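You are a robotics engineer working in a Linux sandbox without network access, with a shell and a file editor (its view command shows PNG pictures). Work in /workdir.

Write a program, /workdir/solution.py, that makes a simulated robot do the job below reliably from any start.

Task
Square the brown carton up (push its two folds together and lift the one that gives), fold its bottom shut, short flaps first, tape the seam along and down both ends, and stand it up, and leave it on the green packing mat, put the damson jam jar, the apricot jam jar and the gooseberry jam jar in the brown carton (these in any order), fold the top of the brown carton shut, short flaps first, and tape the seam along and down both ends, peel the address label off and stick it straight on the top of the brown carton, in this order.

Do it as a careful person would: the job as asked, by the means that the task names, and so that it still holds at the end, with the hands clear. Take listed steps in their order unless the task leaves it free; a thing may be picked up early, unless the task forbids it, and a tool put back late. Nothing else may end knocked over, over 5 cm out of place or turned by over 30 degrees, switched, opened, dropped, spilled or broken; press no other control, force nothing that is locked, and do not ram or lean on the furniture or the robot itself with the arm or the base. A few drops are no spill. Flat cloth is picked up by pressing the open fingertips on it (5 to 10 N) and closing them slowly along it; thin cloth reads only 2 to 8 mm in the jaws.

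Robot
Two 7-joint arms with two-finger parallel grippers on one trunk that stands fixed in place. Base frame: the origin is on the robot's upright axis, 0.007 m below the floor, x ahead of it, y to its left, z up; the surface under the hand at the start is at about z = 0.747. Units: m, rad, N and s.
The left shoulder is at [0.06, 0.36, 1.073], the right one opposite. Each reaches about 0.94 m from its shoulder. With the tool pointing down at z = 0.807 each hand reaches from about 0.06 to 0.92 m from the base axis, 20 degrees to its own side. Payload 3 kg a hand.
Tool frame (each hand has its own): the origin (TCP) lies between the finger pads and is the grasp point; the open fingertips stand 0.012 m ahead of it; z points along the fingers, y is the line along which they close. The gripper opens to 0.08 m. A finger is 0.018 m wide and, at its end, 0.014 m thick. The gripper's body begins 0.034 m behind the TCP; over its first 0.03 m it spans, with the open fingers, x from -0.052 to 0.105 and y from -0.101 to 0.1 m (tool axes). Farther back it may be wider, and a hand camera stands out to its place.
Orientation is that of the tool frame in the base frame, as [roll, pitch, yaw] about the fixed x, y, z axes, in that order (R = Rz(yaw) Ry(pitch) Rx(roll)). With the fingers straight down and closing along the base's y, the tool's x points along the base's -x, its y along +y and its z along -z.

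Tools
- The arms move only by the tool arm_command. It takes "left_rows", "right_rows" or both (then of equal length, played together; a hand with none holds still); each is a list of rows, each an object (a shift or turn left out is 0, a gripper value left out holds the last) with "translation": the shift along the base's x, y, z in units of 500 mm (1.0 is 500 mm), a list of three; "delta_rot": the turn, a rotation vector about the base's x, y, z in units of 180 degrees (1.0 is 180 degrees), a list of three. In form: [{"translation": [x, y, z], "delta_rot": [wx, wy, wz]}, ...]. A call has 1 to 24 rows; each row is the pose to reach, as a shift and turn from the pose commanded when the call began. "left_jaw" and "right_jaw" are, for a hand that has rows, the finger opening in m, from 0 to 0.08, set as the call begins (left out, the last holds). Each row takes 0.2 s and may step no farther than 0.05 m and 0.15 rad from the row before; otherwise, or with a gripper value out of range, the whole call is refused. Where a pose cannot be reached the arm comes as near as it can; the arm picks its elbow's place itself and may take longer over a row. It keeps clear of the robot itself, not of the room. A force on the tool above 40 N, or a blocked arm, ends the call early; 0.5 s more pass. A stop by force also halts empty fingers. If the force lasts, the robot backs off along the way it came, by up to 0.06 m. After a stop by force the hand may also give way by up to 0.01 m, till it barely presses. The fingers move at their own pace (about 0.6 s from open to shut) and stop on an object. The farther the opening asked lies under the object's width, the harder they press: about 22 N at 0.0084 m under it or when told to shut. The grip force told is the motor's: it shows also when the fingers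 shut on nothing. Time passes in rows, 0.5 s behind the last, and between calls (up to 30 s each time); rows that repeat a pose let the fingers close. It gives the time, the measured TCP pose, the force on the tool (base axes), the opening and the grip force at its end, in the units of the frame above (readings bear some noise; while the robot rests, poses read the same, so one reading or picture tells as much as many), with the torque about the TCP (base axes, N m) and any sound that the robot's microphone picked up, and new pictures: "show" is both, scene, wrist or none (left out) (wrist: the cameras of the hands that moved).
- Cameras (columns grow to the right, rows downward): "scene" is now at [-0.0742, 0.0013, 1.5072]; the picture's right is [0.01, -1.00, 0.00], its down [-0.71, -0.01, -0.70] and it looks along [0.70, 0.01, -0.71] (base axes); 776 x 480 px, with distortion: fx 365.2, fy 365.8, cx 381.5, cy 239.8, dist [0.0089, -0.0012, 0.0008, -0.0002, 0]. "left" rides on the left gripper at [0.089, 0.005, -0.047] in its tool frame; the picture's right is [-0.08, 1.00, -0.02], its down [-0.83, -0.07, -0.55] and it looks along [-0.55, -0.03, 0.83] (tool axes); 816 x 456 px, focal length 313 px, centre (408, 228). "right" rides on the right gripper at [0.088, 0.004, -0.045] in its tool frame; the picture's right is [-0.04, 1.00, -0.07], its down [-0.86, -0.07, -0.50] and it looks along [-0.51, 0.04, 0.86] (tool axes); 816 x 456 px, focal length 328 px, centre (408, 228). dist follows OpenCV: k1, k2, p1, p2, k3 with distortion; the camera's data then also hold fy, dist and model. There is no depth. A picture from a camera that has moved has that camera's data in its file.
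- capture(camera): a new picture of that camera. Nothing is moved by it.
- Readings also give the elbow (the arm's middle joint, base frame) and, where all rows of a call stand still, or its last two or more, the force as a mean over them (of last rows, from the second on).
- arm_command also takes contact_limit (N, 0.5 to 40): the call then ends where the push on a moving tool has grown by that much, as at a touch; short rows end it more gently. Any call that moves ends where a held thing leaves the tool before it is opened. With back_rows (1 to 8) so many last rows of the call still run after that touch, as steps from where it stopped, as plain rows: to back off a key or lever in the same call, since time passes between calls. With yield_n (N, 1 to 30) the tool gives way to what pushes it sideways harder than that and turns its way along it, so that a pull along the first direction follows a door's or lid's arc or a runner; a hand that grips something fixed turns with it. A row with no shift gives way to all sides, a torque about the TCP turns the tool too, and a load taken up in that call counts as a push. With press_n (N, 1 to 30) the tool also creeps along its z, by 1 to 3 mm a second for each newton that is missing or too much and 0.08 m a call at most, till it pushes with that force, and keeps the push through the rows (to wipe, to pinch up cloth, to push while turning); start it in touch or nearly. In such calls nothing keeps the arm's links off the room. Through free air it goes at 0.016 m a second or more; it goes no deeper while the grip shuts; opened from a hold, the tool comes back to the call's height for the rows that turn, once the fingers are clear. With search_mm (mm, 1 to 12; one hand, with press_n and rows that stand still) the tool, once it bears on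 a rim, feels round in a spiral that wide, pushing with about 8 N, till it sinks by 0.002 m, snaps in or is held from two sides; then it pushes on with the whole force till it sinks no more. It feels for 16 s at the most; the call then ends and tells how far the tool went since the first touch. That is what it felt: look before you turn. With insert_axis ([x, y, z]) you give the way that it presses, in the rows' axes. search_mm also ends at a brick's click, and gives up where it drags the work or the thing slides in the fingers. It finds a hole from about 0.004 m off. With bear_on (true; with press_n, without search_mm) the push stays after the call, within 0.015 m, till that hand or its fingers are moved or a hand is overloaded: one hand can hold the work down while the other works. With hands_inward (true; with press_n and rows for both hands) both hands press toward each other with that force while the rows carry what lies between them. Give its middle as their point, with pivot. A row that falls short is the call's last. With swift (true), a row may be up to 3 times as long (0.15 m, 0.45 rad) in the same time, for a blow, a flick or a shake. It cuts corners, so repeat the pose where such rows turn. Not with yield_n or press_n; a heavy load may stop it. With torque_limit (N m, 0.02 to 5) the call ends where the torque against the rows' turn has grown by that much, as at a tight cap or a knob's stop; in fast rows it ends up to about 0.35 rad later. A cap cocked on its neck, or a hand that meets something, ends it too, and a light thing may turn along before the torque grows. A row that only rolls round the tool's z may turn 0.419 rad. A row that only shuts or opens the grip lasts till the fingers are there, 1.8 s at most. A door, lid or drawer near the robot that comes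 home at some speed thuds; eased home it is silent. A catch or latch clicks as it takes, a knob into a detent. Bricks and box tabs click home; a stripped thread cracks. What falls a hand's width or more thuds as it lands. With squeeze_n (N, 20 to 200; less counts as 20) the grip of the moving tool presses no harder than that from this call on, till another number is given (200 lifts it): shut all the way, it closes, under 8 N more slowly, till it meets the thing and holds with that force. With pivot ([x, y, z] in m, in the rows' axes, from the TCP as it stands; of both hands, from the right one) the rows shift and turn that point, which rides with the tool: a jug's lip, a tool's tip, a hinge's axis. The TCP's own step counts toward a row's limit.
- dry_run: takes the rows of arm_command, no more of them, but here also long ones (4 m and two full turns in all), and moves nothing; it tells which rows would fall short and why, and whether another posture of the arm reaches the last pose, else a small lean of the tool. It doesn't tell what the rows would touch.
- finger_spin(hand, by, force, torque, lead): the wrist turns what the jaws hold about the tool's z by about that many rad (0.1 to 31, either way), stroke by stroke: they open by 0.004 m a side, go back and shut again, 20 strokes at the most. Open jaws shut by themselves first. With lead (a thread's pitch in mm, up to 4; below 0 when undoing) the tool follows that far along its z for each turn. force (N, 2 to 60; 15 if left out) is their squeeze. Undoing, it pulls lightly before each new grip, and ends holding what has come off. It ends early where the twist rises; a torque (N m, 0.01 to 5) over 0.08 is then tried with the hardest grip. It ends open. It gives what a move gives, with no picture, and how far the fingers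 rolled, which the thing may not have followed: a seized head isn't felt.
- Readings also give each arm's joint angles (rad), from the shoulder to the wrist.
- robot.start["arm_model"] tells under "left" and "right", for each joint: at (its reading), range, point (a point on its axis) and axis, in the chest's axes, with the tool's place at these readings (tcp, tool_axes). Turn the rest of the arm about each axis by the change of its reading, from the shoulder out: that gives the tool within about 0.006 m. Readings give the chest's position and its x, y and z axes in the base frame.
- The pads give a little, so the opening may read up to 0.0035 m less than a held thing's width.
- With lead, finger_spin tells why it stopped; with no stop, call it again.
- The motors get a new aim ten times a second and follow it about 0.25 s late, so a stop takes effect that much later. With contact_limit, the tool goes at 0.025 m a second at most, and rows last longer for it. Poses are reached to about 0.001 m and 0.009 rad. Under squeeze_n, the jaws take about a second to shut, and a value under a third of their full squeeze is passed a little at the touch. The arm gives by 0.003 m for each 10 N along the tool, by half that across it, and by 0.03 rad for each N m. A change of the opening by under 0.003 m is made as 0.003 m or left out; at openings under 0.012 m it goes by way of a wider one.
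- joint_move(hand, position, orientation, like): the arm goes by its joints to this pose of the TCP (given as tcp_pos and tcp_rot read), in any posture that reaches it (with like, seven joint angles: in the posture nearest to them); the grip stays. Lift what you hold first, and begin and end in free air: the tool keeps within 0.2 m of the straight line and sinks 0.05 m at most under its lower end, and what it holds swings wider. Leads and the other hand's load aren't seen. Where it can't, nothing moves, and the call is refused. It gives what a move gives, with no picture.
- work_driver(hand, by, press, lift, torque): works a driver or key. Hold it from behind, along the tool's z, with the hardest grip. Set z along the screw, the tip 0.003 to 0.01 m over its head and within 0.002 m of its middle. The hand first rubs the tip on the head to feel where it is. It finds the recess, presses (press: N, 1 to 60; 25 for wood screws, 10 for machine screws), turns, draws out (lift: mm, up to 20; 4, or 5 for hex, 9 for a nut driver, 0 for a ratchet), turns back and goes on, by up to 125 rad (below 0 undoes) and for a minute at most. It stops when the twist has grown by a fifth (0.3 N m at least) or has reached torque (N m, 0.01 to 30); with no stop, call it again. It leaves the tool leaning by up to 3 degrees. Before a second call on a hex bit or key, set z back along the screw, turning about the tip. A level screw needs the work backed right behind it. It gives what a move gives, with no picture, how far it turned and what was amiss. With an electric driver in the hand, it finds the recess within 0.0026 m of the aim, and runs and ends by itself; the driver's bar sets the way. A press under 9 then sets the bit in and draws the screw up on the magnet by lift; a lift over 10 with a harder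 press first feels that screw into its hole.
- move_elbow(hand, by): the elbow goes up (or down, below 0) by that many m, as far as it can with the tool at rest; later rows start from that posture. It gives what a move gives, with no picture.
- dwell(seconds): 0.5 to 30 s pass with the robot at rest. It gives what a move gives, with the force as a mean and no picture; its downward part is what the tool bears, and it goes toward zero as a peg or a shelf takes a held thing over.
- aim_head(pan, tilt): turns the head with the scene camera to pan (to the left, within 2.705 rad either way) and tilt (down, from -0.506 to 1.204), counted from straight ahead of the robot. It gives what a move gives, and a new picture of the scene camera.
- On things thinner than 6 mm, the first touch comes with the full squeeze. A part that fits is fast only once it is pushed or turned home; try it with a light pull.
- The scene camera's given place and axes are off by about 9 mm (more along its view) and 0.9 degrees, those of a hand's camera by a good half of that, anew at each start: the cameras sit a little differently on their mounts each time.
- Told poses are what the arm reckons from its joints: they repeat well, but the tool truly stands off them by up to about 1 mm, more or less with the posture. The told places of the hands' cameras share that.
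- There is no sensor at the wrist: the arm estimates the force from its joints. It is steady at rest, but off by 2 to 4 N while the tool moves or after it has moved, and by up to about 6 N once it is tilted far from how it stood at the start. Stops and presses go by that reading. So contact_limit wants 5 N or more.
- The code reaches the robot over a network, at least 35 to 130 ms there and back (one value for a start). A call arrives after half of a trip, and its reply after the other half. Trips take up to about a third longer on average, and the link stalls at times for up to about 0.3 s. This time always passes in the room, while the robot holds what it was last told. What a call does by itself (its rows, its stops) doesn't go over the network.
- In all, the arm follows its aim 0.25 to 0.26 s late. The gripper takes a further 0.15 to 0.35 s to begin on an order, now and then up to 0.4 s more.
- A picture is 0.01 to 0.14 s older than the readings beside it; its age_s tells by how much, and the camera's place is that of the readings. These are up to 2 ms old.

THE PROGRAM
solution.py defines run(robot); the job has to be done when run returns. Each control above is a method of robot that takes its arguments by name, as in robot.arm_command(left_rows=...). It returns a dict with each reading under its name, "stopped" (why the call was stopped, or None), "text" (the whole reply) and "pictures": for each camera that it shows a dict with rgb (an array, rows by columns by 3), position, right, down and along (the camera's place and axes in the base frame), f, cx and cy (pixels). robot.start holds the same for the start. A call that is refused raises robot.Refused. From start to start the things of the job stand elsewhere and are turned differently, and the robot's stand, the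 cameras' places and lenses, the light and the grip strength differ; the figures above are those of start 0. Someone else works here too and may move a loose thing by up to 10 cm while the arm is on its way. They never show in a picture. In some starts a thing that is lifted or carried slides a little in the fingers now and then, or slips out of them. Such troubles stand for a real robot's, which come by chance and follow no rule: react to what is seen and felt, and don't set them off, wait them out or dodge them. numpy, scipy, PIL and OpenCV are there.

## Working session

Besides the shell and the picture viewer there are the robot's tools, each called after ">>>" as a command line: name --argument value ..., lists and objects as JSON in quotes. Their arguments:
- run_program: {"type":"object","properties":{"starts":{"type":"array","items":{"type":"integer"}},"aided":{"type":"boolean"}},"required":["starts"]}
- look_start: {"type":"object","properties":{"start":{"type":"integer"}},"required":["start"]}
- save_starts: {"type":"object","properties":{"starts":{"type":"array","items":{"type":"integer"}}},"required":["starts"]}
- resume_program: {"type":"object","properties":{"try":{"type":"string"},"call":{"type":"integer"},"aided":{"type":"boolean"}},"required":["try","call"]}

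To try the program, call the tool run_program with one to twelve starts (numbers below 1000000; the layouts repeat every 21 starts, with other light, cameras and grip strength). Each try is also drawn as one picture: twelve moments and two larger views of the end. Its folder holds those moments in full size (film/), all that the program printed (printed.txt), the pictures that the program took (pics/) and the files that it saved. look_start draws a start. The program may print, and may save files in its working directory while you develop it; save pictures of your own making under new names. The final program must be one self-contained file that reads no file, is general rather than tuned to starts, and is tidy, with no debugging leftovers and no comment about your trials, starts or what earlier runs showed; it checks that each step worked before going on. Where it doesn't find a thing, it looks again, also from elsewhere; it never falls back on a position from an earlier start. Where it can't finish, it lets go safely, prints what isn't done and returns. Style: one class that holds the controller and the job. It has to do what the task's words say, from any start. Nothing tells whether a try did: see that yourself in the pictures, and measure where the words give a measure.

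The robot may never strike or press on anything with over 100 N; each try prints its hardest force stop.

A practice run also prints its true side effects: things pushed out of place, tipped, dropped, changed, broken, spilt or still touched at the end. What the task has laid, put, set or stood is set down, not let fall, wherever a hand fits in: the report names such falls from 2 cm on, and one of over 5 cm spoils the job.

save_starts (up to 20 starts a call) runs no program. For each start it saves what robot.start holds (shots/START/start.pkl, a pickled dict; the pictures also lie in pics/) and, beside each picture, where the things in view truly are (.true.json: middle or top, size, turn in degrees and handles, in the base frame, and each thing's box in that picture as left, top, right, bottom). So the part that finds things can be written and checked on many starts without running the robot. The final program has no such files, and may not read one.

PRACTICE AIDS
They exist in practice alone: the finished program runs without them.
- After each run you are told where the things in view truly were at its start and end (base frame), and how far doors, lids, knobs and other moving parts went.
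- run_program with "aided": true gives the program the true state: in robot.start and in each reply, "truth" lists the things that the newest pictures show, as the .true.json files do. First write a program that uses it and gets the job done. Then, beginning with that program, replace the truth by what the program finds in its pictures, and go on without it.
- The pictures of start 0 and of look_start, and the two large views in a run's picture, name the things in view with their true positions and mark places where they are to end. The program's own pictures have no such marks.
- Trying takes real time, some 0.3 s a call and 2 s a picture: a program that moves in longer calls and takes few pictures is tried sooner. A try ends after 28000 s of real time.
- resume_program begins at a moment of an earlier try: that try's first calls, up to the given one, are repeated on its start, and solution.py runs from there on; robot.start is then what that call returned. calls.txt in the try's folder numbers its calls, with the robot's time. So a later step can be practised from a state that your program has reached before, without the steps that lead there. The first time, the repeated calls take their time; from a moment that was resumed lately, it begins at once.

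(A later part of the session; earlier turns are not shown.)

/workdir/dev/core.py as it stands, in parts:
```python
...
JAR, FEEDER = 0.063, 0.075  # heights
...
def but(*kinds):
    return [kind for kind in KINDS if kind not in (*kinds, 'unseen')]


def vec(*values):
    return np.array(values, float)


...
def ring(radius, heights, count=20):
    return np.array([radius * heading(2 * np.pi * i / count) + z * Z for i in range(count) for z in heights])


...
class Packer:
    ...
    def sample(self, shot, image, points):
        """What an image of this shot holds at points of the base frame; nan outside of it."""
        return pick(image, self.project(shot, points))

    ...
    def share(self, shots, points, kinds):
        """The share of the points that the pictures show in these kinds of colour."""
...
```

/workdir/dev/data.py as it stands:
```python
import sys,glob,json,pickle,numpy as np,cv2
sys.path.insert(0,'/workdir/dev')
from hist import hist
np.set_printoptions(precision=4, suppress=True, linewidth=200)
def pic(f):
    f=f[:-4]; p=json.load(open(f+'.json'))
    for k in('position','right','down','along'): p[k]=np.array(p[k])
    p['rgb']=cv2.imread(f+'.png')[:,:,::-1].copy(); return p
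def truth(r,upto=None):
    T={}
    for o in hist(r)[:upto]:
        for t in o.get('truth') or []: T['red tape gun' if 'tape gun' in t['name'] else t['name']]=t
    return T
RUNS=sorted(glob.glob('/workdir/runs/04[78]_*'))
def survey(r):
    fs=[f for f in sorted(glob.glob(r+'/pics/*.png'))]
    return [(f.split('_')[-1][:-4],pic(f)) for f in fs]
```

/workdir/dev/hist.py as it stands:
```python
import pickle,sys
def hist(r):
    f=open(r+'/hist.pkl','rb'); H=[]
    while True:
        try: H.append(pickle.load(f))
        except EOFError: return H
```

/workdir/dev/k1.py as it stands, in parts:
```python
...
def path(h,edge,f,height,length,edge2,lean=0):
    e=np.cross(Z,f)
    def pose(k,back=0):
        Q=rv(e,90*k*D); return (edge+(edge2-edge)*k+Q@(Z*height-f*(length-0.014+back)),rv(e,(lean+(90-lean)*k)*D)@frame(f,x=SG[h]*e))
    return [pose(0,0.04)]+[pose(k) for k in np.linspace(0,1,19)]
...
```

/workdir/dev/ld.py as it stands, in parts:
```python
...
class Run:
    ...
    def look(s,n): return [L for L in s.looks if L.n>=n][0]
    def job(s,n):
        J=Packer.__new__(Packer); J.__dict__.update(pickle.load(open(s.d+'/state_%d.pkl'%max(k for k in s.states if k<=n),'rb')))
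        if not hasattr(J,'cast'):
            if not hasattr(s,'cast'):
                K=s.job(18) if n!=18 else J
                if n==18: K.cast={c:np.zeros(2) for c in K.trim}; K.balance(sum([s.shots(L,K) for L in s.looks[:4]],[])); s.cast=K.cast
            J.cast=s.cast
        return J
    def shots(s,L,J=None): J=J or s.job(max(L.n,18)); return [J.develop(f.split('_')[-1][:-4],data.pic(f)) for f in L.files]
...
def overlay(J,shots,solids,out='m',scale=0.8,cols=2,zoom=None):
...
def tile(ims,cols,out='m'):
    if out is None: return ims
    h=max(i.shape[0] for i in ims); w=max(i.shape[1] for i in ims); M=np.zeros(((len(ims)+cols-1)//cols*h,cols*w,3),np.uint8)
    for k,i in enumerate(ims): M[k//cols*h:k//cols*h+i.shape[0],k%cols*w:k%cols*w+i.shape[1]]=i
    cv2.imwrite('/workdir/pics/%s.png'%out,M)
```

```bash
cd /workdir && sed -n '/^203 /,/^222 /p' runs/050_start20/log.txt | sed -E 's/ +/ /g' | cut -c1-110; python3 - <<'EOF'
import sys; sys.path.insert(0,'/workdir/dev')
from ld import *
ims=[]
for r,n in(('050_start0',254),('050_start8',255),('050_start20',230)):
    R=Run(r); L=R.look(n); J=R.job(L.n); sh=R.shots(L)
    a=overlay(J,sh[:1],[],None,3,zoom=(J.box['place'],110,110))+overlay(J,sh[1:],[],None,1.1,zoom=(J.box['place'],400,300))
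    ims.append(np.hstack([i[:330] for i in a]))
tile(ims,1)
EOF
```

```text
203 t326 swing<lay_tape:249 L[ 0.603 -0.058 1.04 ] F[0 2 0] w0.0799 
204 t327 wait<look:201 L[ 0.603 -0.057 1.04 ] F[0 2 0] w0.0799 R[ 0.648 -0.277 1.134] F[-2 3 -3] w0.0220 
207 t330 lay_tape<tape:1068 L[ 0.603 -0.057 0.976] F[ 0 -1 2] w0.0698 
208 t332 lay_tape<tape:1069 L[ 0.603 -0.059 0.929] F[ 0 0 12] w0.0436 
209 t337 lay_tape<tape:1070 R[ 0.82 -0.05 1.038] F[-1 2 -2] w0.0220 
210 t339 roll<lay_tape:1062 R[ 0.798 -0.051 1.038] F[ 2 1 -3] w0.0220 
211 t344 roll<lay_tape:1062 R[ 0.779 -0.051 1.108] F[-1 1 0] w0.0220 ! heard: rip 
212 t349 roll<lay_tape:1062 R[ 0.685 -0.055 1.108] F[2 0 1] w0.0220 ! heard: rip, rip, rip 
213 t351 roll<lay_tape:1062 R[ 0.665 -0.056 1.109] F[1 2 1] w0.0220 ! heard: rip 
214 t354 lay_tape<tape:1075 L[ 0.715 -0.001 0.96 ] F[-1 3 0] w0.0799 
215 t356 lay_tape<tape:1077 L[ 0.715 -0.006 0.929] F[-2 3 14] w0.0796 
216 t362 roll<lay_tape:1062 R[ 0.571 -0.059 1.105] F[0 1 6] w0.0220 
217 t365 roll<lay_tape:1062 R[ 0.527 -0.06 1.102] F[-3 2 1] w0.0220 ! heard: snap, rip 
218 t370 roll<lay_tape:1062 R[ 0.414 -0.065 1.023] F[-2 1 -2] w0.0220 
219 t371 roll<lay_tape:1062 R[ 0.424 -0.064 1.023] F[-8 1 -1] w0.0220 ! heard: rip 
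220 t374 roll<lay_tape:1062 R[ 0.424 -0.064 0.975] F[-6 3 -1] w0.0223 ! heard: rip 
221 t379 roll<lay_tape:1062 R[ 0.441 -0.257 1.108] F[-2 3 -3] w0.0223 ! heard: snap 
222 t380 roll<lay_tape:1062 R[ 0.445 -0.264 1.114] F[-2 1 -3] w0.0223 
```

View /workdir/pics/m.png

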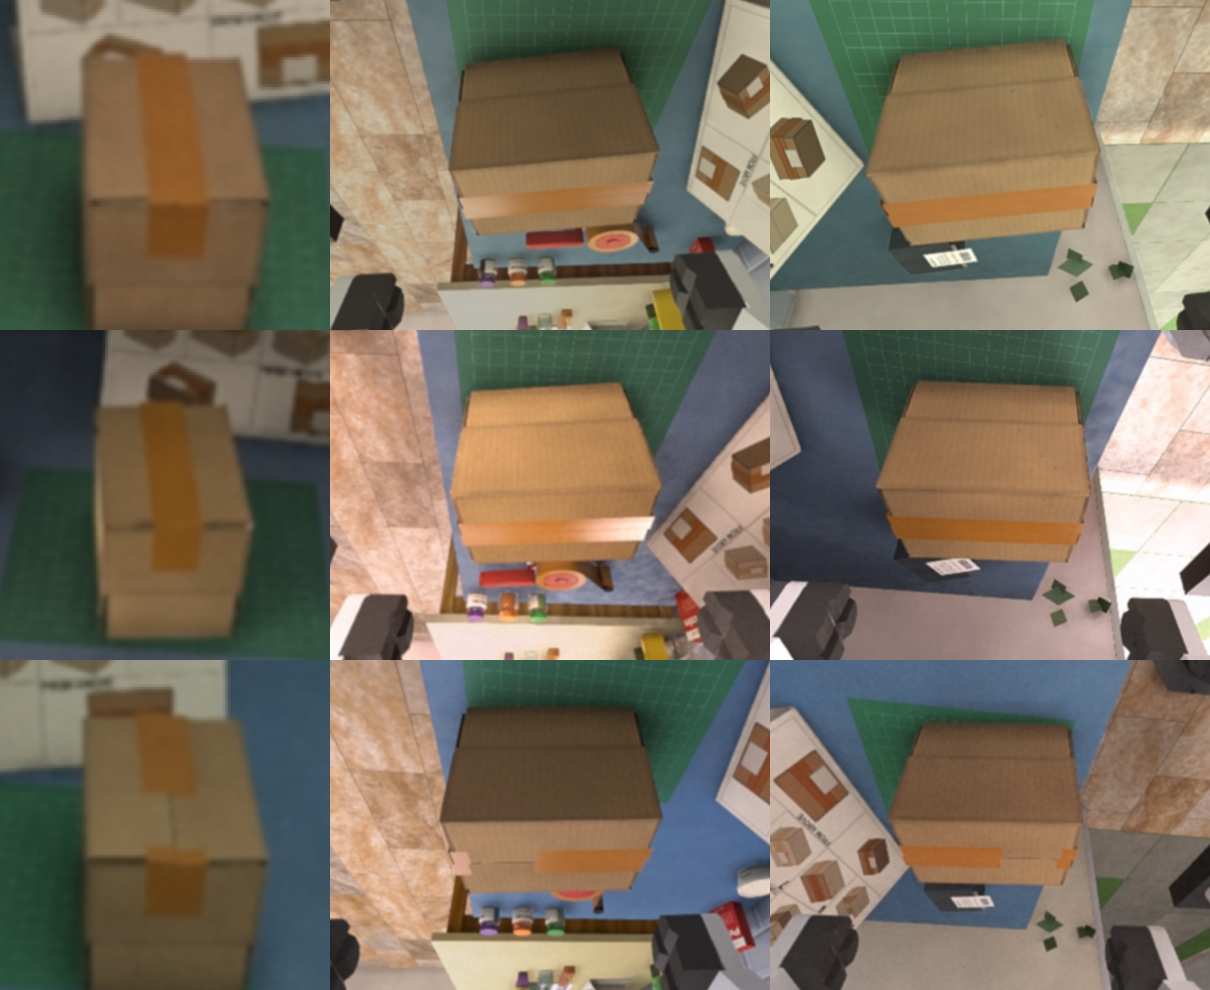

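```bash
cd /workdir && grep "jars\|gun" runs/050_start14/log.txt | head -3 | cut -c1-200; python3 - <<'EOF'
import sys; sys.path.insert(0,'/workdir/dev')
from ld import *
R=Run('050_start14'); J=R.job(18); sh=sum([R.shots(L) for L in R.looks[:4]],[])
print(J.cast)
kind='orange'; marks = [(np.vstack([ring(0.016, [0], 8), 0 * Z]), [kind]), (ring(0.036, [0], 12), but(kind, 'red'))]
for p in(vec(0.66,-0.336,J.table+JAR),J.jars['orange']['place']):
    print(p,[J.share(sh,p+m,k) for m,k in marks],[np.nanmedian(J.sample(s,s.hue,p+marks[0][0]),0).round(2) for s in sh])
COL=np.uint8([(90,150,200),(60,140,30),(160,110,60),(255,255,255),(0,0,255),(0,130,255),(200,0,160),(0,255,0),(0,0,0),(90,90,90)])
L=R.look(36); s2=R.shots(L)
tile([cv2.resize(i,None,fx=.5,fy=.5,interpolation=cv2.INTER_AREA) for s in(sh[0],sh[4],s2[0]) for i in(np.uint8(s.rgb[...,::-1]),COL[s.kind])],4)
EOF
```

```text
    gun [ 0.895 -0.349  0.748] 2.7 0.65
    jars [array([ 0.663, -0.192,  0.809]), array([ 0.988, -0.045,  0.811]), array([ 0.854, -0.18 ,  0.809])] spots [array([ 0.657, -0.603,  0.748]), array([ 0.737, -0.595,  0.748]), array([ 0.649, -0.
{'scene': array([0., 0.]), 'left': array([0., 0.]), 'right': array([0., 0.])}Traceback (most recent call last):
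  File "<stdin>", line 6, in <module>
KeyError: 'orange'
```

View /workdir/pics/m.png

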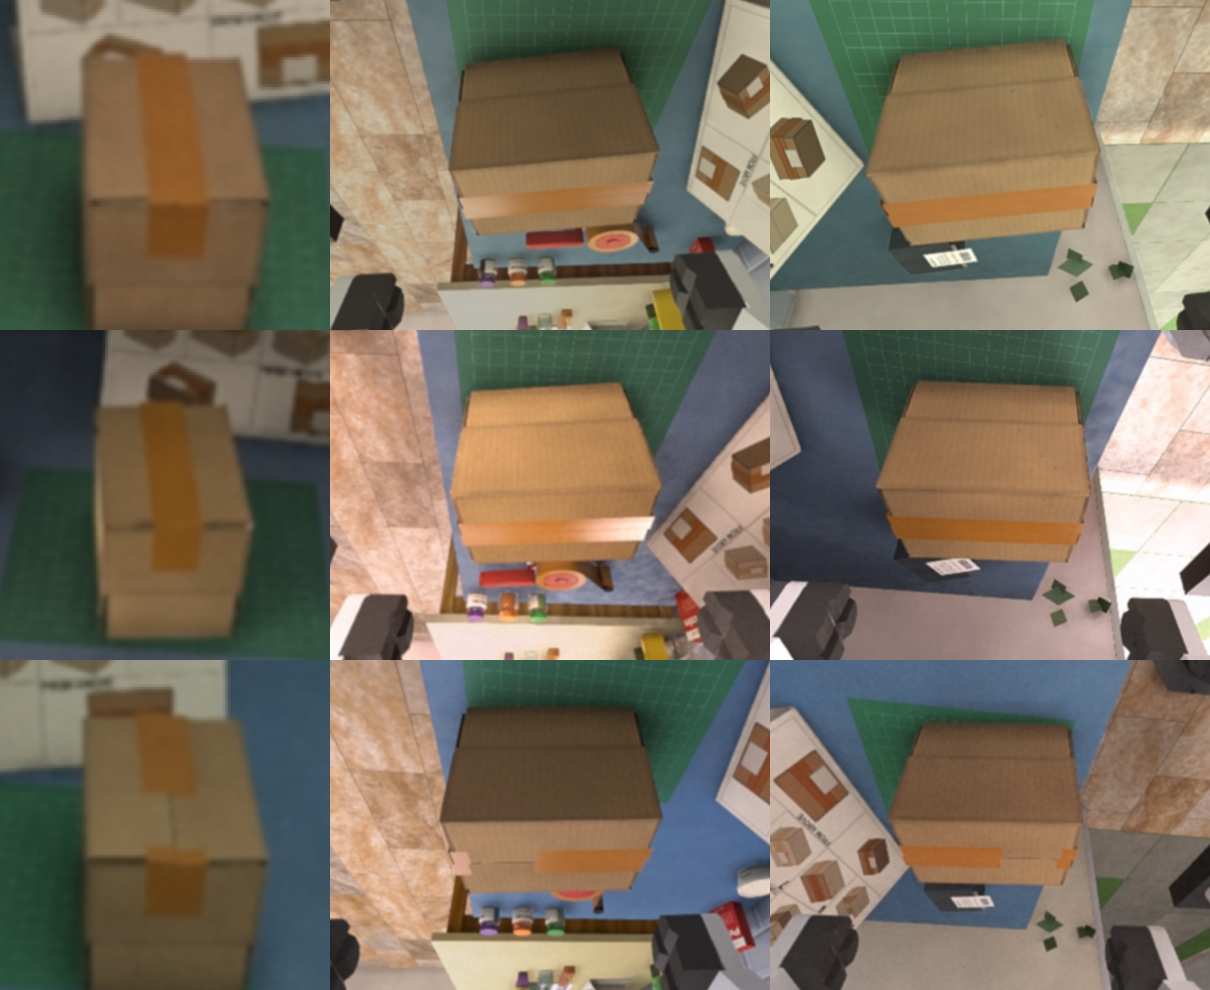

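```bash
cd /workdir && wc -l src/*.py
```

```text
  135 src/a_head.py
  136 src/b_move.py
  327 src/c_see.py
  680 src/d_job.py
 1278 total
```

```bash
cd /workdir && cat src/a_head.py src/b_move.py
```

```text
"""Erects a flat carton, packs three jam jars into it, tapes it shut and labels it."""
from functools import partial
from types import SimpleNamespace

import cv2
import numpy as np
from scipy.spatial.transform import Rotation

X, Y, Z = np.eye(3)
DEG = np.pi / 180
SIDE = {'left': 1, 'right': -1}
SHOULDER = np.array([0.06, -0.36, 1.073])  # the right one; the left arm is its mirror image
JOINT_LOW = np.array([-2.86, -1.728, -2.86, 0.105, -2.86, -0.576, -3.648])
JOINT_HIGH = np.array([2.86, 1.728, 2.86, 3.037, 2.86, 3.124, 2.077])

# Colours as (log red/green, log green/blue), and the RGB weights that set a colour off from its surroundings.
HUES = {'card': (0.21, 0.32), 'mat': (-0.47, 0.22), 'table': (-0.19, -0.14), 'white': (0.02, 0.04),
        'red': (0.8, 0.05), 'orange': (0.46, 0.68), 'purple': (0.32, -0.48), 'lime': (-0.45, 0.56)}
KINDS = list(HUES) + ['black', 'unseen']
TINTS = {'card': (1, -0.6, -0.4), 'mat': (0, 1, -1), 'white': (0.2, 0.2, 0.6),
         'orange': (1, 0, -1), 'purple': (0.6, -1, 0.4), 'lime': (0, 1, -1)}
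LIDS = {'purple': 'damson', 'orange': 'apricot', 'lime': 'gooseberry'}

# The carton's inner measures, and how far its flaps' creases lie from its middle.
LENGTH, WIDTH, BOARD, FLAP = 0.2, 0.14, 0.0036, 0.0717
LONG_RIM, SHORT_RIM, LID = 0.048, 0.0443, 0.05
END, FLANK = (LENGTH + BOARD) / 2, (WIDTH + BOARD) / 2
BOTTOM, TOP, LONG, SHORT = 0, 1, slice(0, 4, 2), slice(1, 4, 2)
# For each stance: the carton's axes (lengthwise, across, toward its top) and the height of its 'place'.
STANCES = {'lying': (np.array([Y, Z, X]).T, 0), 'inverted': (np.array([X, -Y, -Z]).T, 0.119),
           'on end': (np.array([-Z, -Y, -X]).T, 0.1036), 'on its side': (np.array([-Y, Z, -X]).T, 0.0736),
           'upright': (np.eye(3), LID)}

MAT, LABEL = (0.3, 0.38, 0), (0.088, 0.059, 0)
JAR, FEEDER = 0.063, 0.075  # heights
# The tape gun's axes: from its handle to its roller, to the roll's side, off its side plate; origin under the roll.
ROLLER, HANDLE = np.array([0.1064, -0.061, 0.029]), np.array([-0.0706, -0.027, 0.029])


def but(*kinds):
    return [kind for kind in KINDS if kind not in (*kinds, 'unseen')]


def vec(*values):
    return np.array(values, float)


def unit(v):
    return v / np.linalg.norm(v)


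def turn(axis, angle):
    return Rotation.from_rotvec(unit(axis) * angle).as_matrix()


def heading(angle):
    return vec(np.cos(angle), np.sin(angle), 0)


def wrap(angle, period=2 * np.pi):
    return (angle + period / 2) % period - period / 2


def grid(xs, ys, zs):
    return np.array([(x, y, z) for x in xs for y in ys for z in zs], float)


def patch(length, width, count=5):
    return grid(*[np.linspace(-0.5, 0.5, count) * size for size in (length, width)], [0])


def border(length, width):
    points = patch(1, 1, 7)
    return points[abs(points).max(1) > 0.49] * (length, width, 0)


def ring(radius, heights, count=20):
    return np.array([radius * heading(2 * np.pi * i / count) + z * Z for i in range(count) for z in heights])


def posed(thing, points):
    """Points of a thing's own frame in the base frame."""
    return thing['place'] + np.asarray(points) @ turn(Z, thing['yaw']).T


def clearance(points, thing, *areas):
    """How far points lie outside rectangles (x range, y range) of a thing's frame, seen from above."""
    local = ((points - thing['place']) @ turn(Z, thing['yaw']))[:, None, :2]
    outside = np.maximum(np.array(areas)[..., 0] - local, local - np.array(areas)[..., 1])
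    return (np.linalg.norm(np.maximum(outside, 0), axis=2) + np.minimum(outside.max(2), 0)).min(1)


def pick(image, pixels):
    where = np.float32(pixels).reshape(len(pixels), -1, 2)
    values = cv2.remap(image, where, None, cv2.INTER_LINEAR, borderValue=(np.nan,) * 3)
    return values.reshape(pixels.shape[:-1] + image.shape[2:])


def frame(fingers, camera):
    """Tool axes from the way that the fingers point and the side on which the camera sits."""
    across = unit(np.cross(fingers, camera))
    return np.column_stack([np.cross(across, unit(fingers)), across, unit(fingers)])


def leaning(out, tilt, camera=None):
    """Tool axes with the fingers down and the wrist leaning toward out by tilt degrees."""
    return frame(-Z * np.cos(tilt * DEG) - out * np.sin(tilt * DEG), out if camera is None else camera)


def tip(point, axes, x=0.0, y=0.0):
    """The tool pose that puts a point of the fingertips' plane on the given point."""
    return point - axes @ vec(x, y, 0.012), axes


def moved(pose, shift):
    return pose[0] + shift, pose[1]


class Packer:
    """The robot's controller and the packing job.

    A move that does not go as planned raises InterruptedError, and its step is tried again.
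    A step that cannot be done raises RuntimeError.
    """

    def __init__(self, robot):
        self.robot = robot
        self.reply = robot.start
        self.aim = {hand: self.pose(hand) for hand in SIDE}
        self.trim = {camera: np.zeros(6) for camera in ('scene', *SIDE)}
        self.cast = {camera: np.zeros(2) for camera in self.trim}
        self.table = 0.74
        self.felt = {}
        self.jars, self.spots = {}, {}
        self.box = self.mat = self.gun = self.label = self.overview = self.bay = self.bench = self.shots = None

    # ------------------------------------------------------------------ moving

    def pose(self, hand):
        return vec(*self.reply[hand + '_tcp_pos']), Rotation.from_euler('xyz', self.reply[hand + '_tcp_rot']).as_matrix()

    def force(self, hand):
        return vec(*self.reply[hand + '_wrist_force'])

    def glide(self, ways, step=0.04, swivel=0.13, jaw=None, **options):
        """Takes the hands through their lists of poses together; step and swivel are the most for one row."""
        paths = {hand: [self.aim[hand]] for hand in ways}
        for goals in zip(*ways.values()):
            legs = [(path, *path[-1], *self.change(path[-1], goal)) for path, goal in zip(paths.values(), goals)]
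            count = int(max(max(np.linalg.norm(shift) / step, np.linalg.norm(twist) / swivel)
                            for *_, shift, twist in legs) * 0.999) + 1
            for path, place, axes, shift, twist in legs:
                path += [(place + k * shift, Rotation.from_rotvec(k * twist).as_matrix() @ axes)
                         for k in np.arange(1, count + 1) / count]
        if jaw is not None:
            options.update({hand + '_jaw': jaw for hand in ways})
        for first in range(1, max(map(len, paths.values())), 24):
            for hand, path in paths.items():
                changes = [self.change(self.aim[hand], pose) for pose in path[first:first + 24]]
                options[hand + '_rows'] = [{'translation': (shift / 0.5).tolist(), 'delta_rot': (twist / np.pi).tolist()}
                                           for shift, twist in changes]
            self.order(self.robot.arm_command, {hand: path[:first + 24][-1] for hand, path in paths.items()}, options)

    @staticmethod
    def change(start, goal):
        return goal[0] - start[0], Rotation.from_matrix(goal[1] @ start[1].T).as_rotvec()

    def order(self, control, goals, arguments):
        """Runs one control and keeps track of the poses that the robot was last told."""
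        try:
            self.reply = control(**arguments)
        except self.robot.Refused as refusal:
            raise InterruptedError(f'refused: {refusal}') from None
        self.aim.update(goals)
        if self.reply['stopped']:
            self.aim.update({hand: self.pose(hand) for hand in SIDE})
            raise InterruptedError(self.reply['stopped'])
        short = [hand for hand in goals if f'{hand} hand out of reach' in self.reply['text']]
        self.aim.update({hand: self.pose(hand) for hand in short})
        if any(np.linalg.norm(self.aim[hand][0] - goals[hand][0]) > 0.03 for hand in short):
            raise InterruptedError('out of reach')

    def move(self, hand, *poses, **options):
        self.glide({hand: poses}, **options)

    def move_both(self, pose_of, *stages, **options):
        self.glide({hand: [pose_of(hand, *stage) for stage in stages] for hand in SIDE}, **options)

    def shift(self, hand, *shifts, **options):
        self.move(hand, *[moved(self.aim[hand], shift) for shift in shifts], **options)

    def grip(self, hand, jaw, squeeze=200):
        self.shift(hand, 0 * Z, jaw=jaw, squeeze_n=squeeze)
        return self.reply[hand + '_grip_width']

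    def grasp(self, hand, least, most):
        if not least < self.grip(hand, 0) < most:
            raise InterruptedError('the fingers missed')

    def wait(self, seconds):
        self.reply = self.robot.dwell(seconds=seconds)

    def touch(self, hand, depth):
        """Lowers the hand bit by bit till it presses on something; tells how far it went down."""
        height, idle = self.aim[hand][0][2], self.force(hand)[2]
        for _ in range(int(depth / 0.0015)):
            self.shift(hand, -0.0015 * Z)
            if self.force(hand)[2] - idle > 6:
                return height - self.pose(hand)[0][2]
        raise InterruptedError('nothing to touch')

    @staticmethod
    def posture(hand, place, axes):
        """Joint angles for a tool pose, with the elbow high and the joints far from their stops; None if too far."""
        def between(a, b, axis):
            return np.arctan2((np.cross(a, b) * axis).sum(1), (a * b).sum(1))

        mirror = vec(1, -SIDE[hand], 1)
        x, z = axes[:, 0] * mirror, axes[:, 2] * mirror
        q7 = np.tile(np.linspace(JOINT_LOW[6], JOINT_HIGH[6], 230), 2)
        crank = np.outer(np.sin(q7), np.cross(z, x)) - np.outer(np.cos(q7), x)
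        wrist = place * mirror - 0.207 * z - 0.088 * crank - SHOULDER
        with np.errstate(invalid='ignore', divide='ignore'):
            q4 = 0.467 + np.arccos(((wrist ** 2).sum(1) - 0.3266 ** 2 - 0.3928 ** 2) / (2 * 0.3266 * 0.3928))
            cos, sin = np.cos(q4)[:, None], np.sin(q4)[:, None]
            along, aside = 0.384 + 0.316 * cos + 0.0825 * sin, 0.0825 * (cos - 1) - 0.316 * sin
            a, b = wrist @ z, (wrist * crank).sum(1)
            q6 = wrap(np.arctan2(b, a) + np.repeat([1, -1], 230) * np.arccos(along[:, 0] / np.hypot(a, b)))
            forearm = np.outer(np.cos(q6), z) + crank * np.sin(q6)[:, None]
            under = (wrist - forearm * along) / aside
            hinge, upper = np.cross(forearm, under), forearm * cos - under * sin
            sign = np.sign((np.cross(Z, upper) * hinge).sum(1))
            q1 = np.arctan2(sign * upper[:, 1], sign * upper[:, 0])
            q3 = between(np.column_stack([-np.sin(q1), np.cos(q1), 0 * q1]), hinge, upper)
            q5 = between(hinge, np.cross(crank, z), forearm)
            angles = np.column_stack([q1, sign * np.arccos(upper[:, 2]), q3, q4, q5, q6, q7])
            margin = np.minimum(angles - JOINT_LOW, JOINT_HIGH - angles).min(1)
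        elbow = wrist - 0.384 * forearm + 0.0825 * under
        merit = np.where(margin > 0, elbow[:, 2] + 0.5 * np.minimum(margin, 0.5) - 0.03 * abs(q5), -np.inf)
        return angles[merit.argmax()].tolist() if (margin > 0).any() else None

    def swing(self, hand, pose):
        """Goes through free air to a pose by the joints, and so into a good posture."""
        like = self.posture(hand, *pose)
        arguments = dict(hand=hand, position=pose[0].tolist(), like=like,
                         orientation=Rotation.from_matrix(pose[1]).as_euler('xyz').tolist())
        for _ in range(3 if like else 0):
            try:
                return self.order(self.robot.joint_move, {hand: pose}, arguments)
            except InterruptedError as trouble:
                if not str(trouble).startswith('refused'):
                    raise
        return self.move(hand, pose)

    def stand_by(self, *hands, aside=0.0):
        """Brings the hands high up beside the carton, from where their cameras see all of it."""
        middle = np.clip(self.panels(self.box).mean((0, 1)), (0.62, -0.25, 0), (0.72, 0.1, 0))
        for hand in hands or SIDE:
            out = SIDE[hand] * Y
            self.swing(hand, (middle + 0.24 * out + vec(-0.02 - aside, 0, self.table + 0.34 + aside), leaning(out, 15)))

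    def let_go(self):
        """Eases the fingers open and draws the hands out and up."""
        for hand in SIDE:
            place, axes = self.aim[hand]
            back = place - 0.02 * axes[:, 2]
            try:
                self.grip(hand, min(self.reply[hand + '_grip_width'] + 0.014, 0.08))
                self.move(hand, (back, axes), (vec(*back[:2], max(back[2], self.table + 0.28)), axes), step=0.015)
            except InterruptedError:
                continue
```

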